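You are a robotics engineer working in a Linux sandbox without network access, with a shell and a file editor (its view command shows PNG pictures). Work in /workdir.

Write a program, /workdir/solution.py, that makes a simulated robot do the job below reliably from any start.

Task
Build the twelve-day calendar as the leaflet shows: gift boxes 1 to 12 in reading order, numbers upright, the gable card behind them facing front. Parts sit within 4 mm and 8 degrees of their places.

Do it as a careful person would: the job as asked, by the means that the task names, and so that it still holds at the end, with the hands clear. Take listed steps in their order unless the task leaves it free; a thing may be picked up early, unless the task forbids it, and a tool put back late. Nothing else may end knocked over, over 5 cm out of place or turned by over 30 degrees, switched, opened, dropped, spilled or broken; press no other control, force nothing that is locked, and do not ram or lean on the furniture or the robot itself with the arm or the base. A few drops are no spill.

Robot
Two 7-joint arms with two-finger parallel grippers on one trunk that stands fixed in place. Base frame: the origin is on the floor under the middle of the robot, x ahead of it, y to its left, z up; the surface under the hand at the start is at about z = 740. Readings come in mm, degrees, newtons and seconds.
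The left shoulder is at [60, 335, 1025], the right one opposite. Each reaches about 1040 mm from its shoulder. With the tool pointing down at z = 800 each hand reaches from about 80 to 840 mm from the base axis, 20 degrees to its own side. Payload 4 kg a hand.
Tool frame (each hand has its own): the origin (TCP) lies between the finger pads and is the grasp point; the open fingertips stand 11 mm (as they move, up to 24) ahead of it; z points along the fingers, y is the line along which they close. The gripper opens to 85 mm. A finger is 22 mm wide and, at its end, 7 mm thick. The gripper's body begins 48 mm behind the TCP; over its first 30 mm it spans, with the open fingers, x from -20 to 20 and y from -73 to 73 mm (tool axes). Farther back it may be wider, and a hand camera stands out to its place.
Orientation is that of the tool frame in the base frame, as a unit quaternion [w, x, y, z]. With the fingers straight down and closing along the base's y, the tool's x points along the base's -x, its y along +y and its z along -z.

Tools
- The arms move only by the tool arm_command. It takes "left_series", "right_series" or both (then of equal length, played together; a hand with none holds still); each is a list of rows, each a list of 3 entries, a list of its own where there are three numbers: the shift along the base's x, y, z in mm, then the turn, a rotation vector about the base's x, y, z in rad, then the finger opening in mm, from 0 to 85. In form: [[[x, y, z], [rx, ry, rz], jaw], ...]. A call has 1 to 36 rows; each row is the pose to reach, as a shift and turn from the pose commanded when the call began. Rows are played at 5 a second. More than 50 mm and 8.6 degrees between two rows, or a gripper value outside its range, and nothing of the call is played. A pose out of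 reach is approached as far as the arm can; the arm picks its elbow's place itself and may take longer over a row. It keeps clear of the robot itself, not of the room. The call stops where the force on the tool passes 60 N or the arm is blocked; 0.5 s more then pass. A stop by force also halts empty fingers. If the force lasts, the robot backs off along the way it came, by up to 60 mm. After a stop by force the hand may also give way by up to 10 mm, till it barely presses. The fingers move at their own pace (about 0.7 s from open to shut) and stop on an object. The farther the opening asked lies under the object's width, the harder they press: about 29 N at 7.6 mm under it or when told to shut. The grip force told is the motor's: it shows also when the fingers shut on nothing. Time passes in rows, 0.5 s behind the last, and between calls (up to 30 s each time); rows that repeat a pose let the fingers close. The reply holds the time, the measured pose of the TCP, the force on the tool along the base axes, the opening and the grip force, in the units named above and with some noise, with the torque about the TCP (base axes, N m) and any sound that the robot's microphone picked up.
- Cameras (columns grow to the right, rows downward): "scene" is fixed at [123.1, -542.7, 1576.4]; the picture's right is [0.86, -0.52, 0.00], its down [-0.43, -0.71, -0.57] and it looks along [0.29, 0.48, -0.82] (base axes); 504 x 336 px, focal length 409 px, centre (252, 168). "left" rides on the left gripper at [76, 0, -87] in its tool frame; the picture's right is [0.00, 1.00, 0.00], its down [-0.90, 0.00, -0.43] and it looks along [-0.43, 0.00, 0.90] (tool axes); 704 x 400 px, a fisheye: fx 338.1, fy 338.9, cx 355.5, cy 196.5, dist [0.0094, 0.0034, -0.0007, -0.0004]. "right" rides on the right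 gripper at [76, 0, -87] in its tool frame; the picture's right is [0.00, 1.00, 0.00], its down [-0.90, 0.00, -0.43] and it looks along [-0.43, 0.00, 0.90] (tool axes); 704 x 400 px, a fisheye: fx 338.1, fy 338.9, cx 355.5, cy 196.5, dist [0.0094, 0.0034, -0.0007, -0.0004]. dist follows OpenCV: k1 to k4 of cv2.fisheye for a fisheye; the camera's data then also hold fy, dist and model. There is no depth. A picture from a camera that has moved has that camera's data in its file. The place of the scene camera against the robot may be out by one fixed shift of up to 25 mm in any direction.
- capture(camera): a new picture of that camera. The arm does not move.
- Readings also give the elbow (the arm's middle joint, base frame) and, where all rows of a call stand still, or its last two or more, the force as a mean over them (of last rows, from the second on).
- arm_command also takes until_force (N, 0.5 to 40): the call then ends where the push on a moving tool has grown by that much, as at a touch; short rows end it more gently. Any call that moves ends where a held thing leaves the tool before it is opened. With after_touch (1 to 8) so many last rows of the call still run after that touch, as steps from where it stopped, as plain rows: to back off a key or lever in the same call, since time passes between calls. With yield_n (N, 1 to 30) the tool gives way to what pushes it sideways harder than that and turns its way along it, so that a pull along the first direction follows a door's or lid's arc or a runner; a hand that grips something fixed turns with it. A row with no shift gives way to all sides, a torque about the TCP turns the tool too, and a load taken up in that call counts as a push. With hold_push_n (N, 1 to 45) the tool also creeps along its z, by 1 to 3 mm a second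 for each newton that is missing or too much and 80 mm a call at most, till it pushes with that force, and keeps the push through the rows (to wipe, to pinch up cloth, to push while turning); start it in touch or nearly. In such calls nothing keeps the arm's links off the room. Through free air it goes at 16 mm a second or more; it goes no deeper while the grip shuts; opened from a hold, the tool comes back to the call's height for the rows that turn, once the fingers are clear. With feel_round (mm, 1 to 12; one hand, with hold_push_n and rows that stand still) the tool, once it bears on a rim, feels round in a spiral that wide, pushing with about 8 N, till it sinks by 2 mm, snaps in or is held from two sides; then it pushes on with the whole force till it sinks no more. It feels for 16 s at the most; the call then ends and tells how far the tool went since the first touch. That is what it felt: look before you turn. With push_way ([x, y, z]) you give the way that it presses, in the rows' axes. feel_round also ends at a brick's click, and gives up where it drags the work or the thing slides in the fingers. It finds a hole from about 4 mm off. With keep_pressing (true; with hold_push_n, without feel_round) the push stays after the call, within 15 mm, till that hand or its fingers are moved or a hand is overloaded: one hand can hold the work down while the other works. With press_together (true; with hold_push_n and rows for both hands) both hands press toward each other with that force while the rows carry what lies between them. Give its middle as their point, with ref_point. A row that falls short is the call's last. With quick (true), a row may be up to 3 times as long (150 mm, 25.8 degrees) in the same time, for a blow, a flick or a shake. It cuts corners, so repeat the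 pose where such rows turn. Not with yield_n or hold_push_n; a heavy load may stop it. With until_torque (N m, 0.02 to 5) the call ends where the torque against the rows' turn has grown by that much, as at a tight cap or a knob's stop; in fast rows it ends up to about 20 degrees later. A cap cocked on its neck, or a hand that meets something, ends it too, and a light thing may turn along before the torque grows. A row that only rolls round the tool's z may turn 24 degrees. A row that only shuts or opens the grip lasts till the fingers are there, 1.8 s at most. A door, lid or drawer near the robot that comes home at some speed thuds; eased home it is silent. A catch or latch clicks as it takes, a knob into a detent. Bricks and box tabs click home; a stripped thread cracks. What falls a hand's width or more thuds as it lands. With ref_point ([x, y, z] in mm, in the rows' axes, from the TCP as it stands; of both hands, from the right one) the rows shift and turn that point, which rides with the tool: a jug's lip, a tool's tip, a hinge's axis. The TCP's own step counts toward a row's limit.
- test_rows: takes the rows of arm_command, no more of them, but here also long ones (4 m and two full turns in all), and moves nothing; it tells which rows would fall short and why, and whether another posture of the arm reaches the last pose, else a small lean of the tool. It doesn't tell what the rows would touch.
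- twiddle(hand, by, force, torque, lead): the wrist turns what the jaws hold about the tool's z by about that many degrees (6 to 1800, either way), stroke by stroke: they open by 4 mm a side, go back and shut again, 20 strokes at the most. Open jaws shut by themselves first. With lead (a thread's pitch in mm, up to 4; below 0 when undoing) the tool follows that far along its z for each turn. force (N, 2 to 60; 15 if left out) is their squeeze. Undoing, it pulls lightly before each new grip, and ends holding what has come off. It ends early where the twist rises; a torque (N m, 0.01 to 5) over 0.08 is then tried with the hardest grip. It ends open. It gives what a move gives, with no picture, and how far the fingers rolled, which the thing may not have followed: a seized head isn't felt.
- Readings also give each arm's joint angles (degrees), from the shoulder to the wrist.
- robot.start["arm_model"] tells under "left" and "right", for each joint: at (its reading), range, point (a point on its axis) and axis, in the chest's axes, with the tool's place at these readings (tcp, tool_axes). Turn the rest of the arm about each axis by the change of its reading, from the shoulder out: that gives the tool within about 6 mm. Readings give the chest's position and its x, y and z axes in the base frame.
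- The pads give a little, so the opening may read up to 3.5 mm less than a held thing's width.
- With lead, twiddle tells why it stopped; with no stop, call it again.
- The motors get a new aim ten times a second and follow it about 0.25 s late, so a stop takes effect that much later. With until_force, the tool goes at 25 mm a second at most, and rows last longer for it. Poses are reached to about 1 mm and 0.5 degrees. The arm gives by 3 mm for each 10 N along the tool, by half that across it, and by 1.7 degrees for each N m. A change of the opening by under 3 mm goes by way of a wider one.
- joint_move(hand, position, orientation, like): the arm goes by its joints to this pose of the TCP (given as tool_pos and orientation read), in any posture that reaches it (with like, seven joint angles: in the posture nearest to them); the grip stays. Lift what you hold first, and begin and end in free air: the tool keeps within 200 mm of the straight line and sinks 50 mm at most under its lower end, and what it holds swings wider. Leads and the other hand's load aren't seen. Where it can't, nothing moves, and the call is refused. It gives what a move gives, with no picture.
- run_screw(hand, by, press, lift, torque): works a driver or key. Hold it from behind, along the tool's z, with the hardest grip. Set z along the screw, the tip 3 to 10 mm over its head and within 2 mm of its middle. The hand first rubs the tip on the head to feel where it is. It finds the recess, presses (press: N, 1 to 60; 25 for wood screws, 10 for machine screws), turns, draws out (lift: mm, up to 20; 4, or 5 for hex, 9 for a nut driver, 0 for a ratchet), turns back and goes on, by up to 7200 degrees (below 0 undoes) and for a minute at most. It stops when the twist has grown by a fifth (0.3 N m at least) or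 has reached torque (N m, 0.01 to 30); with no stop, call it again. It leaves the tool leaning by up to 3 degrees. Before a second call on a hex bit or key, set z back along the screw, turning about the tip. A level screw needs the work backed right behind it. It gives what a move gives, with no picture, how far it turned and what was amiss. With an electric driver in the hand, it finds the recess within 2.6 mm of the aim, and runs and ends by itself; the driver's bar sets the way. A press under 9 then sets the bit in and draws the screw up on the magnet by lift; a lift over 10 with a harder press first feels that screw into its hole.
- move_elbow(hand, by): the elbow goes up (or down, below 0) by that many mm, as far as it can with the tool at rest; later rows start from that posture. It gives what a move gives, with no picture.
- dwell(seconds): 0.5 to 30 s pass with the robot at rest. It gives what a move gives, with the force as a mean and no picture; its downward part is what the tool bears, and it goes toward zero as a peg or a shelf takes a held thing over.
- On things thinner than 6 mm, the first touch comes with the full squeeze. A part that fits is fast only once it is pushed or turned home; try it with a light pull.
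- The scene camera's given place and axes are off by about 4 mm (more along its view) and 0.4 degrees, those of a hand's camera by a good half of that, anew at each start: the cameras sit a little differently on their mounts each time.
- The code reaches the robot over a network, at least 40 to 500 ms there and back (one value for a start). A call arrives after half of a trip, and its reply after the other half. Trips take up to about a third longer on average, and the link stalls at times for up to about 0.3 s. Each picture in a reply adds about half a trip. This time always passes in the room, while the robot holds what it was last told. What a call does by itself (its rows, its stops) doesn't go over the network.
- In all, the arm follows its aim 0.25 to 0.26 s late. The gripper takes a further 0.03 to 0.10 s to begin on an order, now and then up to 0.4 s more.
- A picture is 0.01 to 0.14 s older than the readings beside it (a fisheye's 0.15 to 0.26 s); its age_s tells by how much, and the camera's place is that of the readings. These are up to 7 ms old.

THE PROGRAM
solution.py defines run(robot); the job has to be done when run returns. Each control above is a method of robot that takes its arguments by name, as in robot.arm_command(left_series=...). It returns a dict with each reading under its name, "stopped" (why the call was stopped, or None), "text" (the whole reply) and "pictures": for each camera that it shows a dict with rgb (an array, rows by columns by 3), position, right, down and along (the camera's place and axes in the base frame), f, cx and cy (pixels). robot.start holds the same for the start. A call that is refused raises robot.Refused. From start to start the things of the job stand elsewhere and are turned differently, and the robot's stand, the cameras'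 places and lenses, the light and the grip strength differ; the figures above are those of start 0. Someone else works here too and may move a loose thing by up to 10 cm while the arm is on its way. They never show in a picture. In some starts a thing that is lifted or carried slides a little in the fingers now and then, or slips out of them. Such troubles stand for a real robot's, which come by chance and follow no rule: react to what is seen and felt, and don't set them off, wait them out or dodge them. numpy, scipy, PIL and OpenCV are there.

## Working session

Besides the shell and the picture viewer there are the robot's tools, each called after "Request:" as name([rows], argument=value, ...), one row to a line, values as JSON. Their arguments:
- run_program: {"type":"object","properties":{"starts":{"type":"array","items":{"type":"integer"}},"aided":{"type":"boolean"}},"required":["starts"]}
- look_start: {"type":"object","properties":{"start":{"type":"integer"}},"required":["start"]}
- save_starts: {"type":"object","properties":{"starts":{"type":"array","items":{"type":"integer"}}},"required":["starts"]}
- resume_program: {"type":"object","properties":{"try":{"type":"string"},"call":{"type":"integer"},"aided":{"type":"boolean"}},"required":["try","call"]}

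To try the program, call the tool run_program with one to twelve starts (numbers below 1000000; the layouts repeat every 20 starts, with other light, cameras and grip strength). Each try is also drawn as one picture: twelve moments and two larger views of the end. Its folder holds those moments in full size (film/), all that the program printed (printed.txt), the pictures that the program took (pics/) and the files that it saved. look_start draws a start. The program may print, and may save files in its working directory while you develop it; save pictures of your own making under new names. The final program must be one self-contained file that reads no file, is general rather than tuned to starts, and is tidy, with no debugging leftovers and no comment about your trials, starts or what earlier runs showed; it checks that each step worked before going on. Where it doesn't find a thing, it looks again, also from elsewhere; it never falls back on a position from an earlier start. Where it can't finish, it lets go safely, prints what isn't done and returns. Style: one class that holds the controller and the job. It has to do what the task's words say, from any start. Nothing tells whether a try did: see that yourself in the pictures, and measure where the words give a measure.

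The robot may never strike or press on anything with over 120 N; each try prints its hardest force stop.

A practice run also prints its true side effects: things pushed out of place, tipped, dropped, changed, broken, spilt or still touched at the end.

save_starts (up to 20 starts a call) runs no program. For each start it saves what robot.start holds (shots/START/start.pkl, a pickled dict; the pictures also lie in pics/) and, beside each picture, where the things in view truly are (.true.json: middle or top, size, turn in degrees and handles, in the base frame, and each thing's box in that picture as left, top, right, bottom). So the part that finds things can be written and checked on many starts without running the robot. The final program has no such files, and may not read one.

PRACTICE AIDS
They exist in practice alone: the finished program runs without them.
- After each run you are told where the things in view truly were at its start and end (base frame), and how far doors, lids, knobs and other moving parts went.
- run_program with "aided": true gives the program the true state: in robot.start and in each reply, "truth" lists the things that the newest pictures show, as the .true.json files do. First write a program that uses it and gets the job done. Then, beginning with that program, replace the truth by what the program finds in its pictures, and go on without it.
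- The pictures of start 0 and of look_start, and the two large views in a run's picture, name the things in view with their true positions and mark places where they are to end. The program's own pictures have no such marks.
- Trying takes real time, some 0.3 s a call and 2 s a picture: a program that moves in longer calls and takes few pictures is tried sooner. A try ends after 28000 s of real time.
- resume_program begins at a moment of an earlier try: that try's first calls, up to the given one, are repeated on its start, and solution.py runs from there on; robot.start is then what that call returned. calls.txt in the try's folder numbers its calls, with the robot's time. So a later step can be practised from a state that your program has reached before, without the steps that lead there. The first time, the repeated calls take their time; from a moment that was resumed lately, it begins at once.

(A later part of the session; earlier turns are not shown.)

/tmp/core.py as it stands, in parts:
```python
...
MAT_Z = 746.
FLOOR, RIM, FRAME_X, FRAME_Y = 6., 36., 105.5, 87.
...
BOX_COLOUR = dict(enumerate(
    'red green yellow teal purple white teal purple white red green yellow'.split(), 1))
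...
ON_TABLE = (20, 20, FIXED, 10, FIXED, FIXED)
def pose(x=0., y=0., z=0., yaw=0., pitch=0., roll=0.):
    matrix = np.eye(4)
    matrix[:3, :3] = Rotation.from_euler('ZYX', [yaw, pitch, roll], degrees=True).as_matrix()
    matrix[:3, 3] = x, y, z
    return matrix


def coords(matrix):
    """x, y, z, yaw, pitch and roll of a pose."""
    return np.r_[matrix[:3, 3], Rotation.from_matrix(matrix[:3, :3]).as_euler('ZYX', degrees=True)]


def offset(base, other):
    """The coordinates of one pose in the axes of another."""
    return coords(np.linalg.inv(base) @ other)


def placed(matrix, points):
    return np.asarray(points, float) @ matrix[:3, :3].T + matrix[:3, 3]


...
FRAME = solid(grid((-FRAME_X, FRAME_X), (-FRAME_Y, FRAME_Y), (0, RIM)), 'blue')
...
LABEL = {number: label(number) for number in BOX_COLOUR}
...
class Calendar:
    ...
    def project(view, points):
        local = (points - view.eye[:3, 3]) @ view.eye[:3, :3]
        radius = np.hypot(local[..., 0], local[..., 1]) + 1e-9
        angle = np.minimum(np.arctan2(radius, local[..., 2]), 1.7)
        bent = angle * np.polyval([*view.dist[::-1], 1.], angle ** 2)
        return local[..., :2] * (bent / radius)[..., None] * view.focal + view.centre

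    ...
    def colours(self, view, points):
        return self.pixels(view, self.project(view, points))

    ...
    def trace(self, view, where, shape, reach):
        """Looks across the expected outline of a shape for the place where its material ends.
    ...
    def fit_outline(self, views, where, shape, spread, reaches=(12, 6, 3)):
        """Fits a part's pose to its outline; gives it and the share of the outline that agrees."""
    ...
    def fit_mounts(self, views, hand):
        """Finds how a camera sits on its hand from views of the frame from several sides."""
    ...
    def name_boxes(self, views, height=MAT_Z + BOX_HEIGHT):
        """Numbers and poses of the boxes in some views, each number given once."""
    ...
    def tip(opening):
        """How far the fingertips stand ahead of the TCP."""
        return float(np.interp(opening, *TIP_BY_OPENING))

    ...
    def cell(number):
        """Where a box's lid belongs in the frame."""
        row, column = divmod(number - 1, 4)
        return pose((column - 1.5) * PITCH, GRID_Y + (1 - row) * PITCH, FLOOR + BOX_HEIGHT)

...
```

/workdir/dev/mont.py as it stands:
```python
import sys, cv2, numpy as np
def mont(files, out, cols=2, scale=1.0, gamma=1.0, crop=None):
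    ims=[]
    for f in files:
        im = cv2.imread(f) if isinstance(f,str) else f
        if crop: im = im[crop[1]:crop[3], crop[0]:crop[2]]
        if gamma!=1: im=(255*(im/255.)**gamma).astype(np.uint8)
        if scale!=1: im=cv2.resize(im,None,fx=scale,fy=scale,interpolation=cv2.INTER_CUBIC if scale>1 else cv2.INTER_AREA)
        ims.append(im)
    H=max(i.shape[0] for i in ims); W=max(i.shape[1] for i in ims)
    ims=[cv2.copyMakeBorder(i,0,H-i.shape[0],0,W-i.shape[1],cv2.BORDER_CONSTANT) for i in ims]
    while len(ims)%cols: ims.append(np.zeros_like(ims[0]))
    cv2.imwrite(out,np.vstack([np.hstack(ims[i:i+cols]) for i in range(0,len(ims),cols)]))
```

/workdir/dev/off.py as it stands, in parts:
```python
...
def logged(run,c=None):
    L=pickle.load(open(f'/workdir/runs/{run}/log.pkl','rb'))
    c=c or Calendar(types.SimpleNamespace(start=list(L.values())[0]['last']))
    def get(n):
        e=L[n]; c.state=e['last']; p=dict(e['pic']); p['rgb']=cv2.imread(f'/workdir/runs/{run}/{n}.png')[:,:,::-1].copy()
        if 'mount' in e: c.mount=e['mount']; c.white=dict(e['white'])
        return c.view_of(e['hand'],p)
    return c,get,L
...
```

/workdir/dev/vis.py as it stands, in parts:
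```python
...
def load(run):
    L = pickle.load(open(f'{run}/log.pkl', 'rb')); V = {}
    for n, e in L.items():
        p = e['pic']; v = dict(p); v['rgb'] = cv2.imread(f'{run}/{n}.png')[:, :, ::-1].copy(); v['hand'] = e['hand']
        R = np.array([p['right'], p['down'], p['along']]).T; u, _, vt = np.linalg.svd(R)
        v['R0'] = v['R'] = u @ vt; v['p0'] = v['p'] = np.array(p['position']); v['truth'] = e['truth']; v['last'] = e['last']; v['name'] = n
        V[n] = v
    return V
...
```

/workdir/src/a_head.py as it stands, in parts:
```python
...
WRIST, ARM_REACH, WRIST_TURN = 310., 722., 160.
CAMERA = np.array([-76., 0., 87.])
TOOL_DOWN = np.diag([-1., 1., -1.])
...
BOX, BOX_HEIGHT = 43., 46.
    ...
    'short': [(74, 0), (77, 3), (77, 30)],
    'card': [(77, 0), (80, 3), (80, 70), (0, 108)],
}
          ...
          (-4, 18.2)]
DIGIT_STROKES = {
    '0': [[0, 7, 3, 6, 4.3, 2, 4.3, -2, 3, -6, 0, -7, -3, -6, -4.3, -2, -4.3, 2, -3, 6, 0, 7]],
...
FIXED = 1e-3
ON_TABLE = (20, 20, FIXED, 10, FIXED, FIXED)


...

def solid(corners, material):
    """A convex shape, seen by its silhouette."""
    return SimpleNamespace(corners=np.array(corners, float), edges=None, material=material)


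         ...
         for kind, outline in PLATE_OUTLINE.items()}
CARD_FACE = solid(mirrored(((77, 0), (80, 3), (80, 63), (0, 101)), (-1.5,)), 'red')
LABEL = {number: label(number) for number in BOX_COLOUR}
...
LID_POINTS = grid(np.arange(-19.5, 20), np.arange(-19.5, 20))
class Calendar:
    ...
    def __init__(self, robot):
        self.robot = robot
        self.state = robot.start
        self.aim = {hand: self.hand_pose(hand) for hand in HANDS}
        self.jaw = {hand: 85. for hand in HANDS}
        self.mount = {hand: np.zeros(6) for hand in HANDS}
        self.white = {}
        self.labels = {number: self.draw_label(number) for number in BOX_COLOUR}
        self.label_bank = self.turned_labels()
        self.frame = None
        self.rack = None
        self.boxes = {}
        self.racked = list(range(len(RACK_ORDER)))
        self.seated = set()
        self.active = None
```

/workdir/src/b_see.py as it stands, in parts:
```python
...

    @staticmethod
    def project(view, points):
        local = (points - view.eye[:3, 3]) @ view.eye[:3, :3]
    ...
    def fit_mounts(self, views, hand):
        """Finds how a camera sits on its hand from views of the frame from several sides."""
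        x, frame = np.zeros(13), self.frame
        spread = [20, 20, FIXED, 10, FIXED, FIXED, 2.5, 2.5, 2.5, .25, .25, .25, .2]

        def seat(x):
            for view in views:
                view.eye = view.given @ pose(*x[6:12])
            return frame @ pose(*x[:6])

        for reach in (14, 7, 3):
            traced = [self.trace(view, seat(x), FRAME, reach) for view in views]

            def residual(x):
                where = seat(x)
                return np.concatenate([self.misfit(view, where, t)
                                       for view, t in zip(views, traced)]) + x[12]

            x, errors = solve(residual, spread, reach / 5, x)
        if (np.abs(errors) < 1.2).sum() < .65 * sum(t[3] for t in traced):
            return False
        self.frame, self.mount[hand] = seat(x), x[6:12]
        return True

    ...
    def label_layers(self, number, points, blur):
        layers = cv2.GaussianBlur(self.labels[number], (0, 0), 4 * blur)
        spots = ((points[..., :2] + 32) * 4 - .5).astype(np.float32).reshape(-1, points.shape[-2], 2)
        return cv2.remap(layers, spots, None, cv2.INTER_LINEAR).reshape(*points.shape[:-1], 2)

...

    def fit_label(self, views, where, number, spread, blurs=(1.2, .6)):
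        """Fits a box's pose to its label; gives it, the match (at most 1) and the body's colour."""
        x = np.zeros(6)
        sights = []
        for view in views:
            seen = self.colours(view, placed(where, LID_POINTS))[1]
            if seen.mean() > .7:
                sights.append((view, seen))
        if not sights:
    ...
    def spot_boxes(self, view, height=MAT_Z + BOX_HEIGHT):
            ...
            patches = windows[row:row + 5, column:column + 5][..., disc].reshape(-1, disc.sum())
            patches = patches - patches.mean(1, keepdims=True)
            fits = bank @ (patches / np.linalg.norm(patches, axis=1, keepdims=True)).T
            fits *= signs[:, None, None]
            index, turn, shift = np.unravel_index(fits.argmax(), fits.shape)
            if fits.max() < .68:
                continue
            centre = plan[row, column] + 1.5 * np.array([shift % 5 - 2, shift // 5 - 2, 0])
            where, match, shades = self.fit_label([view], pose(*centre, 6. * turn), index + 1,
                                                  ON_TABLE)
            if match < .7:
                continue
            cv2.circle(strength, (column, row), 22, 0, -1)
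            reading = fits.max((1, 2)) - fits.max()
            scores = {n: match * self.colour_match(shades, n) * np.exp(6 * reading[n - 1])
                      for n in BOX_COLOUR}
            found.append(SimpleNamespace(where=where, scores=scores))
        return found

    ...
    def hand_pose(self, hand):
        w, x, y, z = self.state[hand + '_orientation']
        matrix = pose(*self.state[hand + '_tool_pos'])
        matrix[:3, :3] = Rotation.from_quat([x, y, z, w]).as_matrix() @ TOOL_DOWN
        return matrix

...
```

View /workdir/view/m.png

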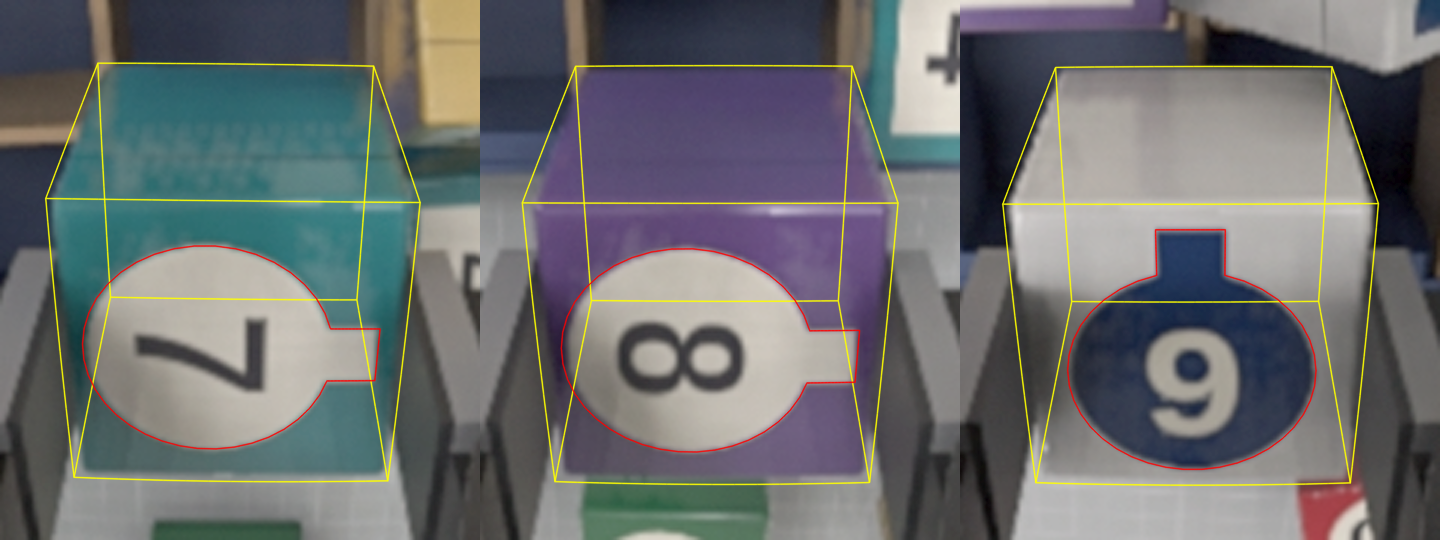

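```bash
cd /workdir/dev; cat collect.py | head -70; cat > t7.py <<'E'
from off import *
for run in ('005_start0','005_start1'):
    c,get,L=logged(run)
    print(list(L.values())[0].keys(), list(list(L.values())[0]['last'].keys()))
    for n in L:
        v=get(n); print(n,coords(v.tool),offset(v.tool,v.given))
    break
E
python3 t7.py; sed -n 136,146p ../runs/009_start0/calls.txt | cut -c1-300
```

```text
import numpy as np, cv2, pickle
from scipy.spatial.transform import Rotation as Rot
DOWN = np.diag([-1.0, 1.0, -1.0])
def rz(d): return Rot.from_euler('z', d, degrees=True).as_matrix()
def ry(d): return Rot.from_euler('y', d, degrees=True).as_matrix()
class B:
    def __init__(s, robot):
        s.r = robot; s.last = robot.start; s.jaw = {'left': 85., 'right': 85.}; s.log = {}
    def pose(s, h):
        q = s.last[h + '_orientation']
        return np.array(s.last[h + '_tool_pos'], float), Rot.from_quat([q[1], q[2], q[3], q[0]]).as_matrix()
    def ang(s, R):
        a = Rot.from_matrix(R @ DOWN).as_euler('ZYX', degrees=True); a[0] %= 360; return a
    def move(s, h, p, yaw, tilt=0, jaw=None, step=45., **kw):
        if jaw is not None: s.jaw[h] = jaw
        while True:
            p0, R0 = s.pose(h); a0 = s.ang(R0); da = np.array([yaw, tilt, 0]) - a0
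            d = np.array(p, float) - p0
            n = int(max(1, np.ceil(np.linalg.norm(d) / step), np.ceil(np.linalg.norm(da) / 8)))
            m = min(n, 20)
            rows = [[(d * k / n).tolist(), Rot.from_matrix(Rot.from_euler('ZYX', a0 + da * k / n, degrees=True).as_matrix() @ DOWN @ R0.T).as_rotvec().tolist(), float(s.jaw[h])] for k in range(1, m + 1)]
            if m == n: rows += [rows[-1]] * 2
            s.last = s.r.arm_command(**{h + '_series': rows}, **kw)
            if m == n or s.last['stopped']: break
        if s.last['stopped']: print('stopped', s.last['stopped'])
        return s.last
    def snap(s, h, name):
        rep = s.r.capture(camera=h)
        pic = dict(rep['pictures'][h]); rgb = pic.pop('rgb')
        s.log[name] = dict(pic=pic, hand=h, truth=rep.get('truth'), last={k: v for k, v in s.last.items() if k != 'pictures'})
        cv2.imwrite(name + '.png', rgb[:, :, ::-1])
        pickle.dump(s.log, open('log.pkl', 'wb'))
SH = {'left': np.array([60, 335, 1025.]), 'right': np.array([60, -335, 1025.])}
def run(robot):
    b = B(robot)
    T = robot.start['truth']
    fr = [t for t in T if t['name'] == 'calendar frame'][0]; F = np.array(fr['centre'])
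    card = np.array([t for t in T if t['name'] == 'gable card'][0]['centre'])
    park = {'left': [400, 330, 1030], 'right': [400, -330, 1030]}
    for h in ('left', 'right'):
        try:
            b.last = robot.joint_move(hand=h, position=park[h], orientation=[0, 1, 0, 0], like=[0, 5, 0, 100, 0, 75, 0])
            print(h, b.last['clock'], b.last[h + '_joint angles'], b.last[h + '_tool_pos'], b.last['stopped'])
        except robot.Refused as e:
            print('refused', e); return
    def view(h, name, cam, yaw, tilt):
        R = rz(yaw) @ ry(tilt) @ DOWN
        p = np.array(cam, float) - R @ np.array([76., 0, -87])
        assert p[2] > 855, p
        w = p - 310 * R[:, 2] - SH[h]
        while np.linalg.norm(w) > 705:
            p[:2] -= 3 * w[:2] / np.linalg.norm(w[:2]); w = p - 310 * R[:, 2] - SH[h]
        r = b.move(h, p, yaw, tilt)
        b.snap(h, name)
        print(name, b.last[h + '_joint angles'], np.round(b.pose(h)[0] - p, 1), np.round(b.ang(b.pose(h)[1]) - [yaw, tilt, 0], 2), b.last[h + '_elbow'])
    for h in ('left', 'right'):
        sg = 1 if h == 'left' else -1
        view(h, h + '_s0', [600, sg * 200, 1130], 180, 5)
        for i, (yaw, tilt, z) in enumerate([(180, 10, 1000), (90, 10, 1000), (90, -10, 970), (180, 0, 960), (270, 10, 1000), (270, -10, 970)]):
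            off = rz(yaw) @ np.array([-1, 0, 0]) * (z - 782) * np.tan(np.radians(12 - tilt))
            view(h, f'{h}_f{i}', [F[0] + off[0], F[1] + off[1], z], yaw, tilt)
        if h == 'left':
            b.move(h, [F[0] - 50, F[1] + 30, 950], 270)
            view(h, 'left_r0', [card[0] - 110, card[1] + 30, 1050], 270, 5)
            view(h, 'left_r1', [card[0] - 90, card[1], 1050], 180, 5)
            view(h, 'left_r2', [card[0] - 110, card[1] - 30, 1050], 90, 5)
            view(h, 'left_r3', [card[0] - 100, card[1] - 50, 1000], 90, 5)
            view(h, 'left_r4', [card[0] - 200, card[1] - 50, 970], 90, 5)
        else:
            view(h, 'right_b0', [card[0] - 40, card[1] - 510, 1030], 180, 5)
dict_keys(['pic', 'hand', 'truth', 'last']) ['stopped', 'text', 'clock', 'left_tool_pos', 'left_orientation', 'left_contact_force', 'left_mean force', 'left_torque', 'left_grip_width', 'left_grip_force', 'left_joint angles', 'left_elbow', 'right_tool_pos', 'right_orientation', 'right_contact_force', 'right_mean force', 'right_torque', 'right_grip_width', 'right_grip_force', 'right_joint angles', 'right_elbow', "left joints allow a turn about the tool's z of", 'chest position', 'chest axes', 'truth']
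left_s0 [ 531.6   200.6  1037.   -179.75    5.04    0.35] [-75.16   0.73  87.23  89.97   0.11 154.53]
left_f0 [468.   -62.7  902.4  179.97  10.1   -0.35] [-75.17   0.64  87.28  89.93  -0.09 154.59]
left_f1 [522.5   -8.6  899.9   89.77   9.9    0.14] [-75.98   0.87  86.93  90.11   0.13 154.51]
left_f2 [520.2  -47.4  898.3   89.95  -9.9   -0.32] [-75.95   0.53  87.16  90.13   0.01 154.52]
left_f3 [ 483.1   -60.    870.7  -179.66   -0.23    0.11] [-74.65   0.62  87.1   89.96   0.09 154.57]
left_f4 [ 518.3  -109.8   901.6   -90.16   10.39   -0.01] [-75.08  -0.69  86.78  89.98  -0.07 154.55]
left_f5 [520.8  -75.4  898.3  -89.76  -9.98   0.06] [-75.03  -0.74  86.61  89.98  -0.08 154.49]
left_r0 [488.3  155.4  957.2  -89.92   4.86   0.  ] [-74.84  -0.4   86.97  89.89  -0.07 154.44]
left_r1 [ 443.7   195.5   954.7  -179.89    5.04   -0.11] [-74.92   0.76  86.75  90.01   0.02 154.54]
left_r2 [489.7  233.6  956.7   90.     4.95  -0.08] [-76.38   0.97  86.94  90.     0.05 154.55]
left_r3 [501.   211.8  907.2   90.01   5.03   0.16] [-76.41   0.46  86.84  90.05   0.04 154.51]
left_r4 [399.   212.9  875.2   90.01   5.03   0.16] [-76.29   0.55  86.65  90.04   0.03 154.52]
right_s0 [ 532.4  -198.6  1037.5  -179.87    5.04    0.23] [-75.56   0.51  87.19  90.01   0.07 154.51]
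right_f0 [467.2  -62.9  900.2  179.79   9.76   0.21] [-75.35   0.4   87.7   90.06   0.11 154.63]
right_f1 [522.5   -8.   901.9   90.05  10.14  -0.4 ] [-76.08   0.14  86.87  90.02   0.04 154.55]
right_f2 [522.1  -47.   897.8   90.06  -9.82   0.24] [-76.12   0.06  87.36  90.12   0.06 154.51]
right_f3 [ 480.7   -61.3   872.6  -179.77   -0.      0.23] [-75.5    0.25  87.2   89.94   0.08 154.51]
right_f4 [ 522.1  -112.8   901.    -89.93    9.9    -0.16] [-75.28   0.23  87.06  89.97   0.03 154.55]
right_f5 [520.9  -75.6  896.5  -90.4   -9.9   -0.13] [-75.08   0.09  87.51  90.04  -0.1  154.53]
right_b0 [ 492.   -312.8   936.8  -179.89    5.04    0.01] [-75.57   0.34  87.29  90.08   0.02 154.49]
right_b1 [ 362.5  -257.6   936.8  -179.77    5.04    0.01] [-75.66   0.59  87.19  89.97   0.03 154.5 ]
right_b2 [ 339.9   -84.1   938.9  -179.99    5.04    0.23] [-75.74   0.86  86.98  90.02   0.08 154.5 ]
right_b3 [ 491.6  -322.6   904.7   -90.41    4.86   -0.18] [-75.18   0.04  87.34  90.03  -0.02 154.58]
right_b4 [ 490.3  -287.    905.7    90.26    4.86    0.34] [-76.17   0.12  87.26  89.98   0.09 154.53]
136 225.6 s capture
137 226.9 s arm_command
138 228.6 s arm_command
139 230.3 s arm_command
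140 231.4 s arm_command
141 234.1 s arm_command
142 234.3 s capture
143 235.7 s arm_command
144 236.8 s arm_command
145 239.5 s arm_command
146 241.0 s arm_commandTraceback (most recent call last):
  File "/workdir/dev/t7.py", line 6, in <module>
    v=get(n); print(n,coords(v.tool),offset(v.tool,v.given))
  File "/workdir/dev/off.py", line 19, in get
    return c.view_of(e['hand'],p)
           ~~~~~~~~~^^^^^^^^^^^^^
  File "/tmp/core.py", line 168, in view_of
    hand=hand, given=given, eye=given @ pose(*self.mount[hand]), tool=self.hand_pose(hand),
                                              ~~~~~~~~~~^^^^^^
KeyError: 'scene'
```

```bash
cd /workdir/dev; cat > t7.py <<'E'
from off import *
from scipy.optimize import least_squares
import core
def label_shape(n,d):
    if n<=6:
        P=np.array([(0,d[0]),(d[1],d[2]),(d[3],d[2]),(d[3],d[4]),(-d[3],d[4]),(-d[3],d[2]),(-d[1],d[2])])
    else:
        P=np.array([(d[7],d[8]),*((d[5]*np.sin(a),d[5]*np.cos(a)+d[6]) for a in np.linspace(.26,6.023,38)),(-d[7],d[8])])
    return np.pad(P,((0,0),(0,1)))
D0=np.array([19.9,17.8,4.2,15.7,-17.2,15.6,-3,4,18.2])
for run,hand in (('005_start0','right'),('005_start1','right'),('005_start0','left'),('005_start1','left')):
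    c,get,L=logged(run)
    names=[n for n in L if n.startswith(hand)]
    V={n:get(n) for n in names}
    T=L[hand+'_f0']['truth']; fr=[t for t in T if t['name']=='calendar frame'][0]
    c.frame=pose(*fr['centre'][:2],MAT_Z,fr['yaw'])
    fv=[V[n] for n in names if '_f' in n]
    print(run,hand,c.fit_mounts(fv,hand),c.mount[hand],coords(c.frame),fr['centre'],fr['yaw'])
    for v in V.values(): v.eye=v.given@pose(*c.mount[hand])
    boxes=c.name_boxes(list(V.values()))
    obs=[]
    for v in fv: obs.append((v,0,c.trace(v,c.frame,FRAME,3)))
    for n,w in boxes.items():
        for v in V.values():
            d=w[:3,3]-v.eye[:3,3]
            if np.linalg.norm(d)>290 or -d[2]/np.linalg.norm(d)<.75: continue
            w2,sh=c.fit_outline([v],w,LABEL[n],ON_TABLE,(4,2))
            t=c.trace(v,w2,LABEL[n],2)
            if sh>.9 and len(t[0])>20:
                # barycentric weights of the points on the polygon
                P=label_shape(n,D0); Q=np.roll(P,-1,0); Wt=np.zeros((len(t[0]),len(P)))
                for k,p in enumerate(t[0]):
                    a=np.clip(((p-P)*(Q-P)).sum(1)/((Q-P)**2).sum(1),0,1); i=np.linalg.norm(P+a[:,None]*(Q-P)-p,axis=1).argmin()
                    Wt[k,i]=1-a[i]; Wt[k,(i+1)%len(P)]=a[i]
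                obs.append((v,n,(Wt,)+t[1:]))
    ns=sorted({o[1] for o in obs}-{0}); VL=list(V.values())
    f0={id(v):v.focal.copy() for v in VL}
    def res(x,ff):
        m=x[:6]; out=[m[:3]/4,m[3:]/.4,[x[6]/ff]]
        sh=x[26+3*len(ns):].reshape(-1,3); out.append(sh.ravel()/.4)
        for v,s in zip(VL,sh): v.eye=pose(*s)@v.given@pose(*m); v.focal=f0[id(v)]*(1+x[6]/100)
        out.append(x[13:16]/.5); out.append(x[16:25]/.5); out.append([x[25]/1]); out.append(x[10:13]/1)
        for v,n,t in obs:
            if n==0:
                w=c.frame@pose(x[7],x[8],0,x[9]); P=t[0]*(1+x[10:13]/[FRAME_X,FRAME_Y,RIM]); sw=x[13]
            else:
                i=26+3*ns.index(n); w=boxes[n]@pose(x[i],x[i+1],x[25],x[i+2]); P=t[0]@label_shape(n,D0+x[16:25]); sw=x[14+(BOX_COLOUR[n]=='white')]
            e=((c.project(v,placed(w,P))-t[1])*t[2]).sum(1)+sw
            out.append(np.sign(e)*np.sqrt(np.log1p((e/.4)**2)))
        return np.concatenate(out)
    for ff in (1e-3,2):
        x0=np.zeros(26+3*len(ns)+3*len(VL)); x0[:6]=c.mount[hand]
        r=least_squares(res,x0,args=(ff,),max_nfev=15)
        x=r.x; sd=np.sqrt(np.diag(np.linalg.inv(r.jac.T@r.jac)))
        print(' mount',x[:6],sd[:6],'f%',x[6:7],sd[6:7],'frame dims',x[10:13],'swell',x[13:16],'lidz',x[25:26],'cost %.0f'%r.cost,len(r.fun),len(obs))
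        print('   dims',D0+x[16:25])
E
time python3 t7.py
```

```text
005_start0 right True [ 1.    2.28 -3.31 -0.05  0.11 -0.23] [520.81 -61.29 746.   -88.89   0.     0.  ] [521.0, -61.0, 764.0] -89.0
 mount [ 1.6   2.72 -3.01  0.04 -0.04 -0.11] [0.16 0.28 0.6  0.05 0.03 0.02] f% [-0.] [0.] frame dims [ 0.33  0.38 -0.33] swell [-0.37  0.15 -0.18] lidz [0.27] cost 126 2639 46
   dims [ 19.51  17.79   4.18  15.63 -16.78  15.52  -2.97   4.11  18.17]
 mount [ 1.6   2.72 -2.67  0.05 -0.05 -0.11] [0.16 0.28 0.75 0.05 0.03 0.02] f% [-0.13] [0.17] frame dims [ 0.26  0.31 -0.34] swell [-0.29  0.18 -0.15] lidz [0.28] cost 126 2639 46
   dims [ 19.49  17.78   4.17  15.61 -16.76  15.51  -2.96   4.07  18.16]
005_start1 right True [ 1.   -0.33 -1.33  0.33 -0.06 -0.22] [636.56 124.7  746.   -89.21   0.     0.  ] [636.0, 125.0, 764.0] -89.0
 mount [ 0.77 -0.23 -1.5   0.14  0.05 -0.18] [0.17 0.27 0.56 0.05 0.03 0.02] f% [0.] [0.] frame dims [-0.3   0.02  0.12] swell [-0.1   0.18 -0.06] lidz [-0.08] cost 165 2472 41
   dims [ 19.48  17.77   4.17  15.6  -16.75  15.51  -3.01   4.02  18.21]
 mount [ 0.77 -0.23 -1.76  0.14  0.05 -0.18] [0.17 0.27 0.7  0.05 0.03 0.02] f% [0.11] [0.17] frame dims [-0.26  0.06  0.11] swell [-0.16  0.16 -0.08] lidz [-0.11] cost 164 2472 41
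   dims [ 19.5   17.77   4.18  15.61 -16.77  15.52  -3.01   4.05  18.21]
005_start0 left True [ 1.14 -1.11  2.07  0.19  0.03 -0.17] [520.17 -61.51 746.   -89.29   0.     0.  ] [521.0, -61.0, 764.0] -89.0
 mount [ 0.67 -0.72  2.14  0.05  0.18 -0.06] [0.22 0.39 1.2  0.15 0.06 0.03] f% [-0.] [0.] frame dims [0.15 0.31 0.06] swell [-0.25  0.1  -0.  ] lidz [0.17] cost 87 1421 14
   dims [ 19.61  17.82   4.22  15.71 -16.93  15.68  -2.96   4.36  18.16]
 mount [ 0.68 -0.59  2.9   0.08  0.17 -0.07] [0.22 0.39 1.28 0.15 0.06 0.03] f% [-0.54] [0.32] frame dims [ 0.22  0.31 -0.01] swell [ 0.1   0.19 -0.  ] lidz [0.25] cost 86 1421 14
   dims [ 19.64  17.81   4.21  15.7  -16.95  15.68  -2.98   4.28  18.18]
005_start1 left True [-1.64 -1.31 -0.23 -0.38  0.37 -0.22] [636.53 124.43 746.   -88.59   0.     0.  ] [636.0, 125.0, 764.0] -89.0
 mount [-0.84 -1.01 -0.41  0.2   0.02 -0.14] [0.23 0.42 1.27 0.18 0.07 0.05] f% [-0.] [0.] frame dims [ 0.51  0.56 -0.1 ] swell [-0.13  0.05 -0.  ] lidz [-0.06] cost 127 1276 10
   dims [ 19.66  17.77   4.17  15.7  -16.93  15.59  -3.03   4.08  18.23]
 mount [-0.84 -0.9   0.05  0.2   0.03 -0.14] [0.23 0.44 1.38 0.18 0.07 0.05] f% [-0.31] [0.38] frame dims [ 0.55  0.56 -0.1 ] swell [0.06 0.11 0.  ] lidz [-0.09] cost 127 1276 10
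   dims [ 19.66  17.78   4.18  15.72 -16.94  15.6   -3.03   4.03  18.23]
real	0m44.697s
user	0m52.790s
sys	0m0.448s
```

```bash
cd /workdir && python3 - <<'E'
h=open('src/a_head.py').read()
a=h.index("HOUSE = "); b=h.index("DIGIT_STROKES")
h=h[:a]+'''HOUSE = [(0, 19.5), (17.8, 4.2), (15.6, 4.2), (15.6, -16.8), (-15.6, -16.8), (-15.6, 4.2),
         (-17.8, 4.2)]
BAUBLE = [(4, 18.2), *((15.5 * np.sin(a), 15.5 * np.cos(a) - 3) for a in np.linspace(.26, 6.023, 38)),
          (-4, 18.2)]
'''+h[b:]
h=h.replace("> 2.15]","> 2.3]")
open('src/a_head.py','w').write(h)
E
cd dev; cat > t6.py <<'E'
from off import *
c,get,L=logged('009_start0')
held={1:('p142',270),2:('p157',0),3:('p176',180),4:('p192',0),5:('p210',270),6:('p227',0),7:('p243',0),8:('p260',0),9:('p274',270)}
table={1:'p136',2:'p151',3:'p170',4:'p186',5:'p204',6:'p221',7:'p237',8:'p254',9:'p268'}
for n in table:
    v=get(table[n]); src=L[held[n][0]]['boxes'][n]
    w,sh=c.fit_outline([v],src,LABEL[n],(5,5,5,5,5,5),(6,3,2))
    print('table',n,offset(src,w),'%.2f'%sh,'%.2f'%c.last_fit[0][6],'rms %.2f'%c.last_fit[1].std(),len(c.last_fit[1]))
for sp in ((5,5,5,5,5,5),(5,5,5,5,.3,.3)):
  for n in held:
    p,turn=held[n]; v=get(p)
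    hand=v.given@np.linalg.inv(pose(-75.6,0,87.1,90,0,154.55))
    w0=hand@pose(0,0,-(c.tip(BOX)-11),-turn)
    t=[x for x in L[p]['truth'] if np.linalg.norm(np.array(x['centre'])-v.tool[:3,3])<45][0]
    w,sh=c.fit_outline([v],w0,LABEL[n],sp,(8,4,2))
    print('held',n,offset(hand,w@pose(yaw=turn)),'%.2f'%sh,'%.2f'%c.last_fit[0][6],'rms %.2f'%c.last_fit[1].std(),len(c.last_fit[1]),'centre err',v.tool[:3,:3].T@(placed(w,(0,0,-23))-t['centre']),t['tilt'])
for n,p in ((1,'p149'),(4,'p202'),(5,'p219')):
    v=get(p); w0=L[p]['frame']@c.cell(n)
    w,sh=c.fit_outline([v],w0,LABEL[n],(5,5,5,5,5,5),(8,4,2))
    print('placed',n,offset(w0,w),sh)
E
python3 t6.py
```

```text
table 1 [-0.06  0.76  2.08  0.08  0.07  1.01] 1.00 0.00 rms 0.12 54
table 2 [-0.49 -0.27  1.12  0.07 -0.06  0.01] 1.00 0.00 rms 0.14 54
table 3 [ 0.39 -0.34  0.57 -0.15  0.93  0.53] 1.00 0.00 rms 0.14 53
table 4 [-0.6  -0.26  1.18  0.07 -0.54 -0.  ] 1.00 0.00 rms 0.15 54
table 5 [ 0.09  0.86  2.06 -0.32  0.42  1.47] 1.00 0.00 rms 0.14 54
table 6 [ 0.09 -0.13 -0.04 -0.3   0.29 -0.24] 1.00 -0.00 rms 0.13 53
table 7 [-0.51  0.13  0.88 -0.36 -0.74 -0.17] 1.00 0.01 rms 0.12 46
table 8 [-0.3   0.03  0.35 -0.63 -1.27 -0.31] 1.00 0.07 rms 0.19 46
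table 9 [-0.08  0.21  0.5   0.29  0.09  0.45] 1.00 -0.02 rms 0.16 45
held 1 [  1.55   0.33 -11.99  -0.6   -2.15  -0.1 ] 1.00 -0.01 rms 0.12 69 centre err [ 2.75  0.69 -0.65] 0
held 2 [ -0.38  -0.08 -14.22  -0.06  -2.32   0.55] 0.98 -0.00 rms 0.09 57 centre err [ 2.42 -0.27 -1.47] 1
held 3 [  1.     0.64 -13.42  -0.07  -2.57  -0.07] 1.00 -0.00 rms 0.11 56 centre err [ 2.39  0.81 -1.45] 1
held 4 [  0.64  -0.11 -12.25  -0.04  -2.33   0.44] 1.00 -0.00 rms 0.11 58 centre err [ 2.88 -0.26 -1.92] 0
held 5 [  1.66   0.33 -11.82  -0.26  -1.3   -0.22] 1.00 -0.01 rms 0.11 68 centre err [ 2.61  0.85 -1.5 ] 0
held 6 [  0.61  -0.05 -14.1   -0.2   -2.22  -0.27] 0.98 -0.00 rms 0.13 65 centre err [ 3.42 -0.53 -2.27] 1
held 7 [  1.2    0.26 -13.36  -0.93  -2.63   0.44] 1.00 0.04 rms 0.13 38 centre err [ 2.77 -0.27 -1.56] 0
held 8 [  1.93   0.28 -13.8   -0.18  -2.71   0.52] 1.00 0.04 rms 0.13 39 centre err [ 3.27  0.7  -1.92] 1
held 9 [  1.45   0.25 -12.91   0.27  -1.18   0.4 ] 1.00 0.02 rms 0.11 48 centre err [ 1.77  0.41 -1.08] 1
held 1 [  1.     0.33 -11.13  -0.59  -0.85  -0.03] 1.00 0.03 rms 0.24 68 centre err [1.68 0.72 0.19] 0
held 2 [ -1.75  -0.21 -12.19  -0.05  -0.42   0.23] 0.98 0.01 rms 0.40 58 centre err [ 0.29 -0.53  0.54] 1
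held 3 [ -0.84   0.95 -10.76  -0.11  -0.33  -0.01] 0.95 0.01 rms 0.50 57 centre err [-0.35  1.14  1.18] 1
held 4 [-0.99 -0.31 -9.9  -0.17 -0.31  0.12] 0.93 0.01 rms 0.47 58 centre err [ 0.43 -0.58  0.41] 0
held 5 [  1.38   0.34 -11.37  -0.21  -0.56  -0.09] 1.00 0.02 rms 0.17 68 centre err [ 2.04  0.9  -1.05] 0
held 6 [  0.12  -0.01 -13.41  -0.27  -0.81  -0.01] 1.02 0.03 rms 0.28 64 centre err [ 2.36 -0.39 -1.59] 1
held 7 [  0.12   0.29 -11.78  -0.94  -0.34   0.1 ] 1.00 0.08 rms 0.29 39 centre err [ 0.77 -0.36 -0.  ] 0
held 8 [  0.9    0.34 -12.3   -0.25  -0.37   0.1 ] 1.00 0.09 rms 0.31 40 centre err [ 1.3   0.59 -0.45] 1
held 9 [  1.04   0.27 -12.33   0.3   -0.38   0.13] 1.00 0.01 rms 0.18 48 centre err [ 1.05  0.33 -0.5 ] 1
placed 1 [-1.02 -2.68  1.87  1.1   1.16  0.52] 1.0
placed 4 [-6.5   1.11  0.95  0.96 -1.29  0.76] 1.0
placed 5 [-0.77  0.24  2.02 -0.28  0.17 -0.25] 1.0
```

```bash
cd /workdir/dev; cat > t7.py <<'E'
from off import *
c,get,L=logged('009_start0')
B=L['p142']['boxes']
rows=[]
for p in ['p132','p134','p136','p151','p170','p186','p204','p221','p237','p254','p268']:
    v=get(p)
    for n,w in L[p]['boxes'].items():
        uv=c.project(v,w[:3,3]); d=np.linalg.norm(w[:3,3]-v.eye[:3,3])
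        if abs(uv[0]-355)>130 or not 20<uv[1]<330 or d>240: continue
        w1,sh=c.fit_outline([v],w,LABEL[n],ON_TABLE,(8,3))
        if sh<.9 or len(c.last_fit[1])<30: continue
        w2,sh=c.fit_outline([v],w1,LABEL[n],(5,5,5,5,5,5),(3,2))
        nrm=v.tool[:3,:3].T@w2[:3,2]
        rows.append((uv[1],uv[0],d,n,np.degrees(nrm[0]),np.degrees(nrm[1]),w2[2,3]-792,c.last_fit[1].std()))
for r in sorted(rows): print(np.array(r))
print(v.dist*1000, v.focal)
E
python3 t7.py
```

```text
[ 27.46 350.54 156.39   9.     1.46  -1.53  -0.06   0.17]
[ 29.63 348.27 156.03  11.     1.49   1.45   0.35   0.25]
[ 34.55 484.72 169.     9.    -0.24  -1.35  -0.64   0.1 ]
[191.87 354.17 173.97   5.     1.34   0.08   2.06   0.14]
[192.11 351.5  172.03   2.    -0.14  -0.09   1.12   0.14]
[193.39 351.93 171.75   8.    -1.2    0.4    0.35   0.19]
[193.48 351.76 172.29   4.    -0.47   0.24   1.18   0.15]
[193.58 351.4  173.88   9.     0.34   0.43   0.5    0.16]
[194.41 353.63 173.01   3.    -0.85   0.29   0.57   0.13]
[195.45 349.96 172.8    7.    -0.52  -0.06   0.88   0.12]
[195.81 353.6  171.3    6.     0.13   0.24  -0.04   0.13]
[196.81 353.11 172.28   1.     0.97  -0.06   2.03   0.12]
[307.75 354.43 218.58   8.    -0.41   0.37   1.39   0.09]
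[308.87 345.45 219.63   8.     0.75  -0.39   2.23   0.12]
[309.89 365.25 218.81   4.    -0.07   0.11   1.83   0.08]
[310.74 358.34 218.24   9.    -0.34   0.12   0.18   0.1 ]
[ 9.4  3.4 -0.7 -0.4] [338.1 338.9]
```

```bash
cd /workdir/dev; cat > t6.py <<'E'
from off import *
c,get,L=logged('009_start0')
held={1:('p142',270),2:('p157',0),3:('p176',180),4:('p192',0),5:('p210',270),6:('p227',0),7:('p243',0),8:('p260',0),9:('p274',270)}
for sp in ((5,5,5,5,5,5),(5,5,5,5,1,.3)):
  for n in held:
    p,turn=held[n]; v=get(p)
    hand=v.given@np.linalg.inv(pose(-75.6,0,87.1,90,0,154.55))
    w0=hand@pose(0,0,-(c.tip(BOX)-11),-turn)
    t=[x for x in L[p]['truth'] if np.linalg.norm(np.array(x['centre'])-v.tool[:3,3])<45][0]
    g=c.state['right_grip_width']
    k=np.ones(3); k[0 if turn%180 else 1]=g/43
    S=SimpleNamespace(edges=LABEL[n].edges*k,material=LABEL[n].material)
    w,sh=c.fit_outline([v],w0,S,sp,(8,4,2))
    print('held',n,g,offset(hand,w@pose(yaw=turn)),'%.2f'%sh,'%.2f'%c.last_fit[0][6],'rms %.2f'%c.last_fit[1].std(),len(c.last_fit[1]),'centre err',v.tool[:3,:3].T@(placed(w,(0,0,-23))-t['centre']),t['tilt'])
E
python3 t6.py
```

```text
held 1 42.3 [  0.27   0.36 -10.17  -0.62  -0.69  -0.11] 1.00 -0.00 rms 0.10 69 centre err [0.89 0.72 1.15] 0
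held 2 41.9 [ -2.37  -0.06 -11.29   0.03   0.06   0.46] 1.02 0.00 rms 0.09 58 centre err [-0.52 -0.28  1.44] 1
held 3 42.1 [ -0.64   0.69 -11.05  -0.18  -0.66  -0.09] 1.00 0.00 rms 0.10 56 centre err [-0.02  0.86  0.89] 1
held 4 41.8 [-1.54 -0.08 -9.13  0.01  0.19  0.35] 1.00 0.00 rms 0.09 57 centre err [-0.32 -0.27  1.18] 0
held 5 42.0 [-0.16  0.37 -9.24 -0.28  0.68 -0.22] 1.00 -0.00 rms 0.10 69 centre err [0.   0.88 1.07] 0
held 6 42.0 [ -0.99  -0.   -11.73  -0.31  -0.32  -0.45] 0.98 0.00 rms 0.11 65 centre err [ 1.05 -0.56  0.08] 1
held 7 41.9 [ -0.62   0.3  -10.76  -0.76  -0.53   0.3 ] 1.00 0.04 rms 0.12 38 centre err [ 0.11 -0.27  1.02] 0
held 8 41.8 [ -0.05   0.33 -10.99  -0.02  -0.46   0.33] 1.00 0.05 rms 0.12 39 centre err [0.4  0.67 0.86] 1
held 9 42.0 [ -0.28   0.29 -10.42   0.24   0.69   0.32] 1.00 0.03 rms 0.10 48 centre err [-0.71  0.42  1.41] 1
held 1 42.3 [ 0.13  0.36 -9.94 -0.62 -0.33 -0.08] 0.99 0.01 rms 0.12 68 centre err [0.6  0.73 1.37] 0
held 2 41.9 [ -2.29  -0.05 -11.39  -0.12  -0.     0.19] 1.00 0.00 rms 0.09 58 centre err [-0.41 -0.37  1.34] 1
held 3 42.1 [ -0.69   0.69 -10.99  -0.16  -0.57  -0.04] 1.00 0.00 rms 0.10 56 centre err [-0.1   0.87  0.96] 1
held 4 41.8 [-1.45 -0.07 -9.24 -0.11  0.11  0.14] 1.00 0.00 rms 0.10 57 centre err [-0.2  -0.34  1.07] 0
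held 5 42.0 [-0.01  0.36 -9.48 -0.29  0.33 -0.21] 1.00 -0.01 rms 0.11 69 centre err [0.3  0.88 0.84] 0
held 6 42.0 [ -1.04  -0.01 -11.68  -0.19  -0.27  -0.19] 1.00 0.00 rms 0.12 66 centre err [ 0.98 -0.46  0.13] 1
held 7 41.9 [ -0.67   0.3  -10.68  -0.88  -0.39   0.1 ] 1.00 0.04 rms 0.13 38 centre err [-0.01 -0.35  1.1 ] 0
held 8 41.8 [ -0.1    0.33 -10.91  -0.14  -0.34   0.11] 1.00 0.05 rms 0.13 39 centre err [0.3  0.59 0.94] 1
held 9 42.0 [ -0.05   0.28 -10.76   0.25   0.26   0.27] 1.00 0.03 rms 0.12 48 centre err [-0.3   0.39  1.07] 1
```

```bash
cd /workdir/dev; cat > t8.py <<'E'
from off import *
ims=[]
for run,m in (('005_start0',[.67,-.72,2.14,.05,.18,-.06]),('005_start1',[-.84,-1.01,-.41,.2,.02,-.14])):
    c,get,L=logged(run); c.mount['left']=np.array(m)
    t=[t for t in L['left_r1']['truth'] if t['name']=='gable card'][0]; print(t)
    w=pose(*t['centre'][:2],758,t['yaw'])
    xs=np.arange(-95,95,.33); zs=np.arange(120,-8,-.33)
    P=np.stack(np.broadcast_arrays(xs[None,:],-1.5,zs[:,None]),-1)
    for n in ('left_r0','left_r3'):
        v=get(n); col,seen=c.colours(v,placed(w,P)); im=np.clip(col*1.3,0,255).astype(np.uint8)[:,:,::-1].copy()
        for z in range(0,121,10): cv2.line(im,(0,int((120-z)/.33)),(20,int((120-z)/.33)),(0,255,0)); cv2.putText(im,str(z),(22,int((120-z)/.33)+4),0,.4,(0,255,0))
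        for x in range(-90,91,10): cv2.line(im,(int((x+95)/.33),0),(int((x+95)/.33),10),(0,255,0))
        ims.append(im)
mont(ims,'/workdir/view/m.png',2,1.0)
E
python3 t8.py
```

```text
{'name': 'gable card', 'centre': [600.0, 195.0, 812.0], 'size': [160.0, 3.0, 108.0], 'yaw': -89.0, 'tilt': 0, 'foot_top_z': [758.0, 866.0]}
{'name': 'gable card', 'centre': [715.0, 382.0, 812.0], 'size': [160.0, 3.0, 108.0], 'yaw': -89.0, 'tilt': 0, 'foot_top_z': [758.0, 866.0]}
```

View /workdir/view/m.png

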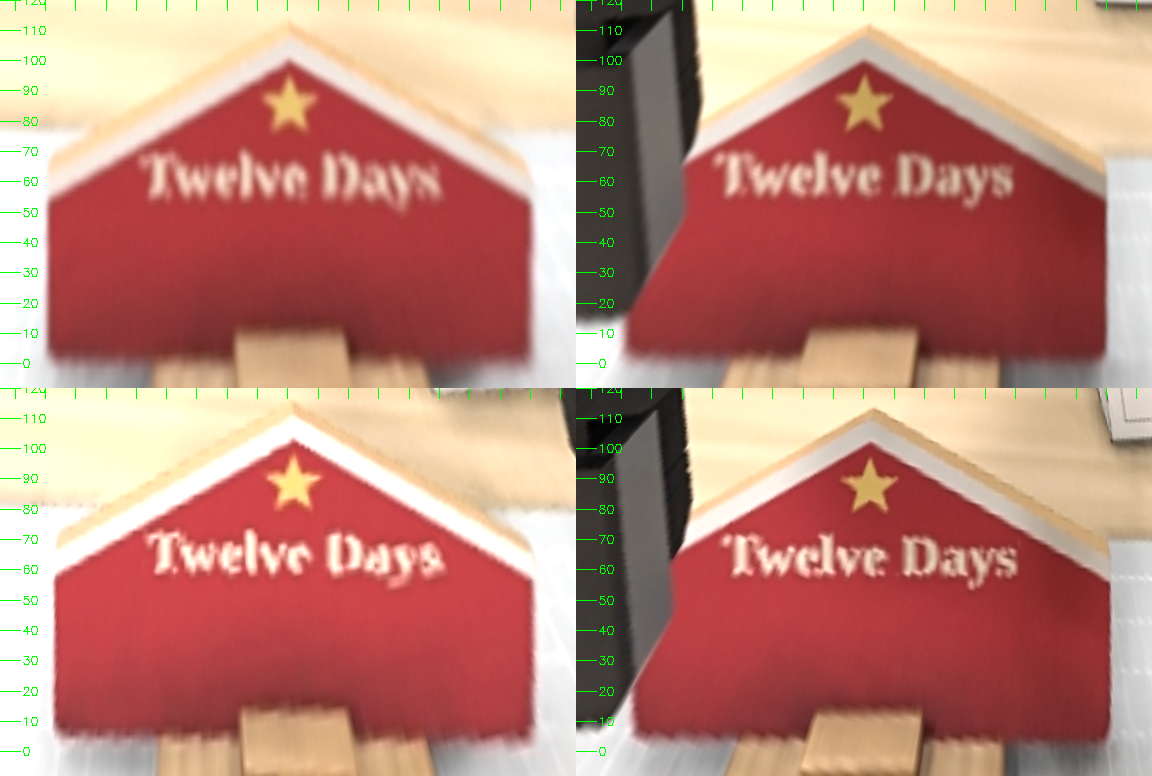

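```bash
cd /workdir && python3 - <<'E'
h=open('src/a_head.py').read()
h=h.replace("'card': [(77, 0), (80, 3), (80, 70), (0, 108)]","'card': [(78, 0), (80, 2), (80, 62), (0, 108)]")
h=h.replace("((77, 0), (80, 3), (80, 63), (0, 101))","((78, 0), (80, 2), (80, 54), (0, 99.5))")
h=h.replace("CAMERA = np.array([-76., 0., 87.])","CAMERA, CAMERA_SLANT = np.array([-75.6, 0., 87.1]), 25.45")
h=h.replace("ON_TABLE = (20, 20, FIXED, 10, FIXED, FIXED)","ON_TABLE = (20, 20, FIXED, 10, FIXED, FIXED)\nANYHOW = (8, 8, 8, 8, 8, 8)")
h=h.replace("""        self.seated = set()
        self.active = None
""","""        self.seated = set()
        self.done = []
        self.work_area = None
        self.active = None
""")
h=h.replace('''def solid(corners''','''def apart(a, b):
    """The distance between the origins of two poses in the level plane."""
    return np.linalg.norm(a[:2, 3] - b[:2, 3])


def tilt(matrix):
    return np.degrees(np.arccos(np.clip(matrix[2, 2], -1, 1)))


def solid(corners''')
open('src/a_head.py','w').write(h)
s=open('src/b_see.py').read()
s=s.replace("""            hand=hand, given=given, eye=given @ pose(*self.mount[hand]), tool=self.hand_pose(hand),
""","""            hand=hand, given=given, eye=given @ pose(*self.mount[hand]),
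            tool=given @ np.linalg.inv(pose(*CAMERA, 90, 0, 180 - CAMERA_SLANT)),
""")
a=s.index("    def fit_label("); b=s.index("    @staticmethod\n    def colour_match")
s=s[:a]+'''    def read_lid(self, view, where, number):
        """How well a lid shows a label (at most 1), and its shades: body, label, number."""
        colours, seen = self.colours(view, placed(where, LID_POINTS))
        terms = np.c_[np.ones(len(LID_POINTS)), self.label_layers(number, LID_POINTS, .6),
                      LID_POINTS[:, :2] / 20][seen]
        if seen.mean() < .7:
            return 0., None
        shades = np.linalg.lstsq(terms, colours[seen], rcond=None)[0]
        pattern = (terms[:, 1:3] @ shades[1:3]).var(0).sum()
        return pattern / (pattern + (colours[seen] - terms @ shades).var(0).sum() + 30), shades

'''+s[b:]
s=s.replace("""            where, match, shades = self.fit_label([view], pose(*centre, 6. * turn), index + 1,
                                                  ON_TABLE)
            if match < .7:
                continue
""","""            where, share = self.fit_outline([view], pose(*centre, 6. * turn), LABEL[index + 1],
                                            (3, 3, FIXED, 3, FIXED, FIXED), (4, 2))
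            match, shades = self.read_lid(view, where, index + 1)
            if match < .65:
                continue
""")
s=s.replace("2.5, 2.5, 2.5, .25, .25, .25, .2]","2.5, 2.5, 2.5, .08, .15, .15, .2]")
open('src/b_see.py','w').write(s)
E
cat dev/t5.py
```

```text
from off import *
for s in range(int(sys.argv[1]),int(sys.argv[2])):
    t=time.time(); c,V,T=shot(s)
    F=[t for t in T if t['name']=='calendar frame'][0]; C=[t for t in T if t['name']=='gable card'][0]
    fr=c.spot_frame(V); e='none'
    if fr is not None:
        f2,sh=c.fit_outline(V,fr,FRAME_CORNERS,'blue',ON_TABLE); f2=c.face_front(V,f2)
        tp=pose(*F['centre'][:2],746,F['yaw']); e=(offset(tp,fr)[:2].round(0),offset(tp,f2)[[0,1,3]].round(0),round(sh,2))
    rk=c.spot_rack(V,range(6)); r='none'
    if rk is not None: r=offset(pose(*C['centre'][:2],758,C['yaw']),rk@pose(0,125))[[0,1,3]].round(0)
    B=c.name_boxes(V); TB=[t for t in T if t['name']=='gift box']
    err=np.array([offset(pose(*TB[n-1]['centre'][:2],792,TB[n-1]['yaw']),w)[[0,1,3]] for n,w in B.items() if n<=9])
    print(s,*e,'rack',r,'miss',[n for n in range(1,13) if n not in B],'maxerr',np.abs(err).max(0).round(0),'%.0fs'%(time.time()-t))
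```

```bash
cd /workdir/dev; python3 - <<'E'
from off import *
T=json.load(open('/workdir/shots/0/pics/000_scene.true.json'))
for t in T['things']:
    if t['name'] not in('gift box',): print(t)
print({k:v for k,v in T.items() if k!='things'})
mont(['/workdir/shots/0/pics/000_scene.png','/workdir/shots/1/pics/000_scene.png'],'/workdir/view/m.png',2,1.5)
E
ls /workdir/runs/009_start0/film
```

```text
{'name': 'calendar frame', 'centre': [521.0, -61.0, 764.0], 'size': [211.0, 174.0, 36.0], 'yaw': -89.0, 'tilt': 0, 'foot_top_z': [746.0, 782.0], 'box': [243, 104, 352, 200]}
{'name': 'long divider', 'centre': [500.0, 194.0, 773.0], 'size': [204.0, 3.0, 30.0], 'yaw': -89.0, 'tilt': 0, 'foot_top_z': [758.0, 788.0], 'box': [244, 94, 257, 113]}
{'name': 'long divider', 'centre': [550.0, 195.0, 773.0], 'size': [204.0, 3.0, 30.0], 'yaw': -89.0, 'tilt': 0, 'foot_top_z': [758.0, 788.0], 'box': [251, 76, 273, 106]}
{'name': 'short divider', 'centre': [350.0, 191.0, 773.0], 'size': [154.0, 3.0, 30.0], 'yaw': -89.0, 'tilt': 0, 'foot_top_z': [758.0, 788.0]}
{'name': 'short divider', 'centre': [400.0, 192.0, 773.0], 'size': [154.0, 3.0, 30.0], 'yaw': -89.0, 'tilt': 0, 'foot_top_z': [758.0, 788.0]}
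{'name': 'short divider', 'centre': [450.0, 193.0, 773.0], 'size': [154.0, 3.0, 30.0], 'yaw': -89.0, 'tilt': 0, 'foot_top_z': [758.0, 788.0]}
{'name': 'gable card', 'centre': [600.0, 195.0, 812.0], 'size': [160.0, 3.0, 108.0], 'yaw': -89.0, 'tilt': 0, 'foot_top_z': [758.0, 866.0], 'box': [257, 45, 285, 94]}
{'time_s': 0.0}
00_0s.png
01_31s.png
02_51s.png
03_76s.png
04_99s.png
05_126s.png
06_148s.png
07_188s.png
08_234s.png
09_291s.png
10_344s.png
11_420s.png
```

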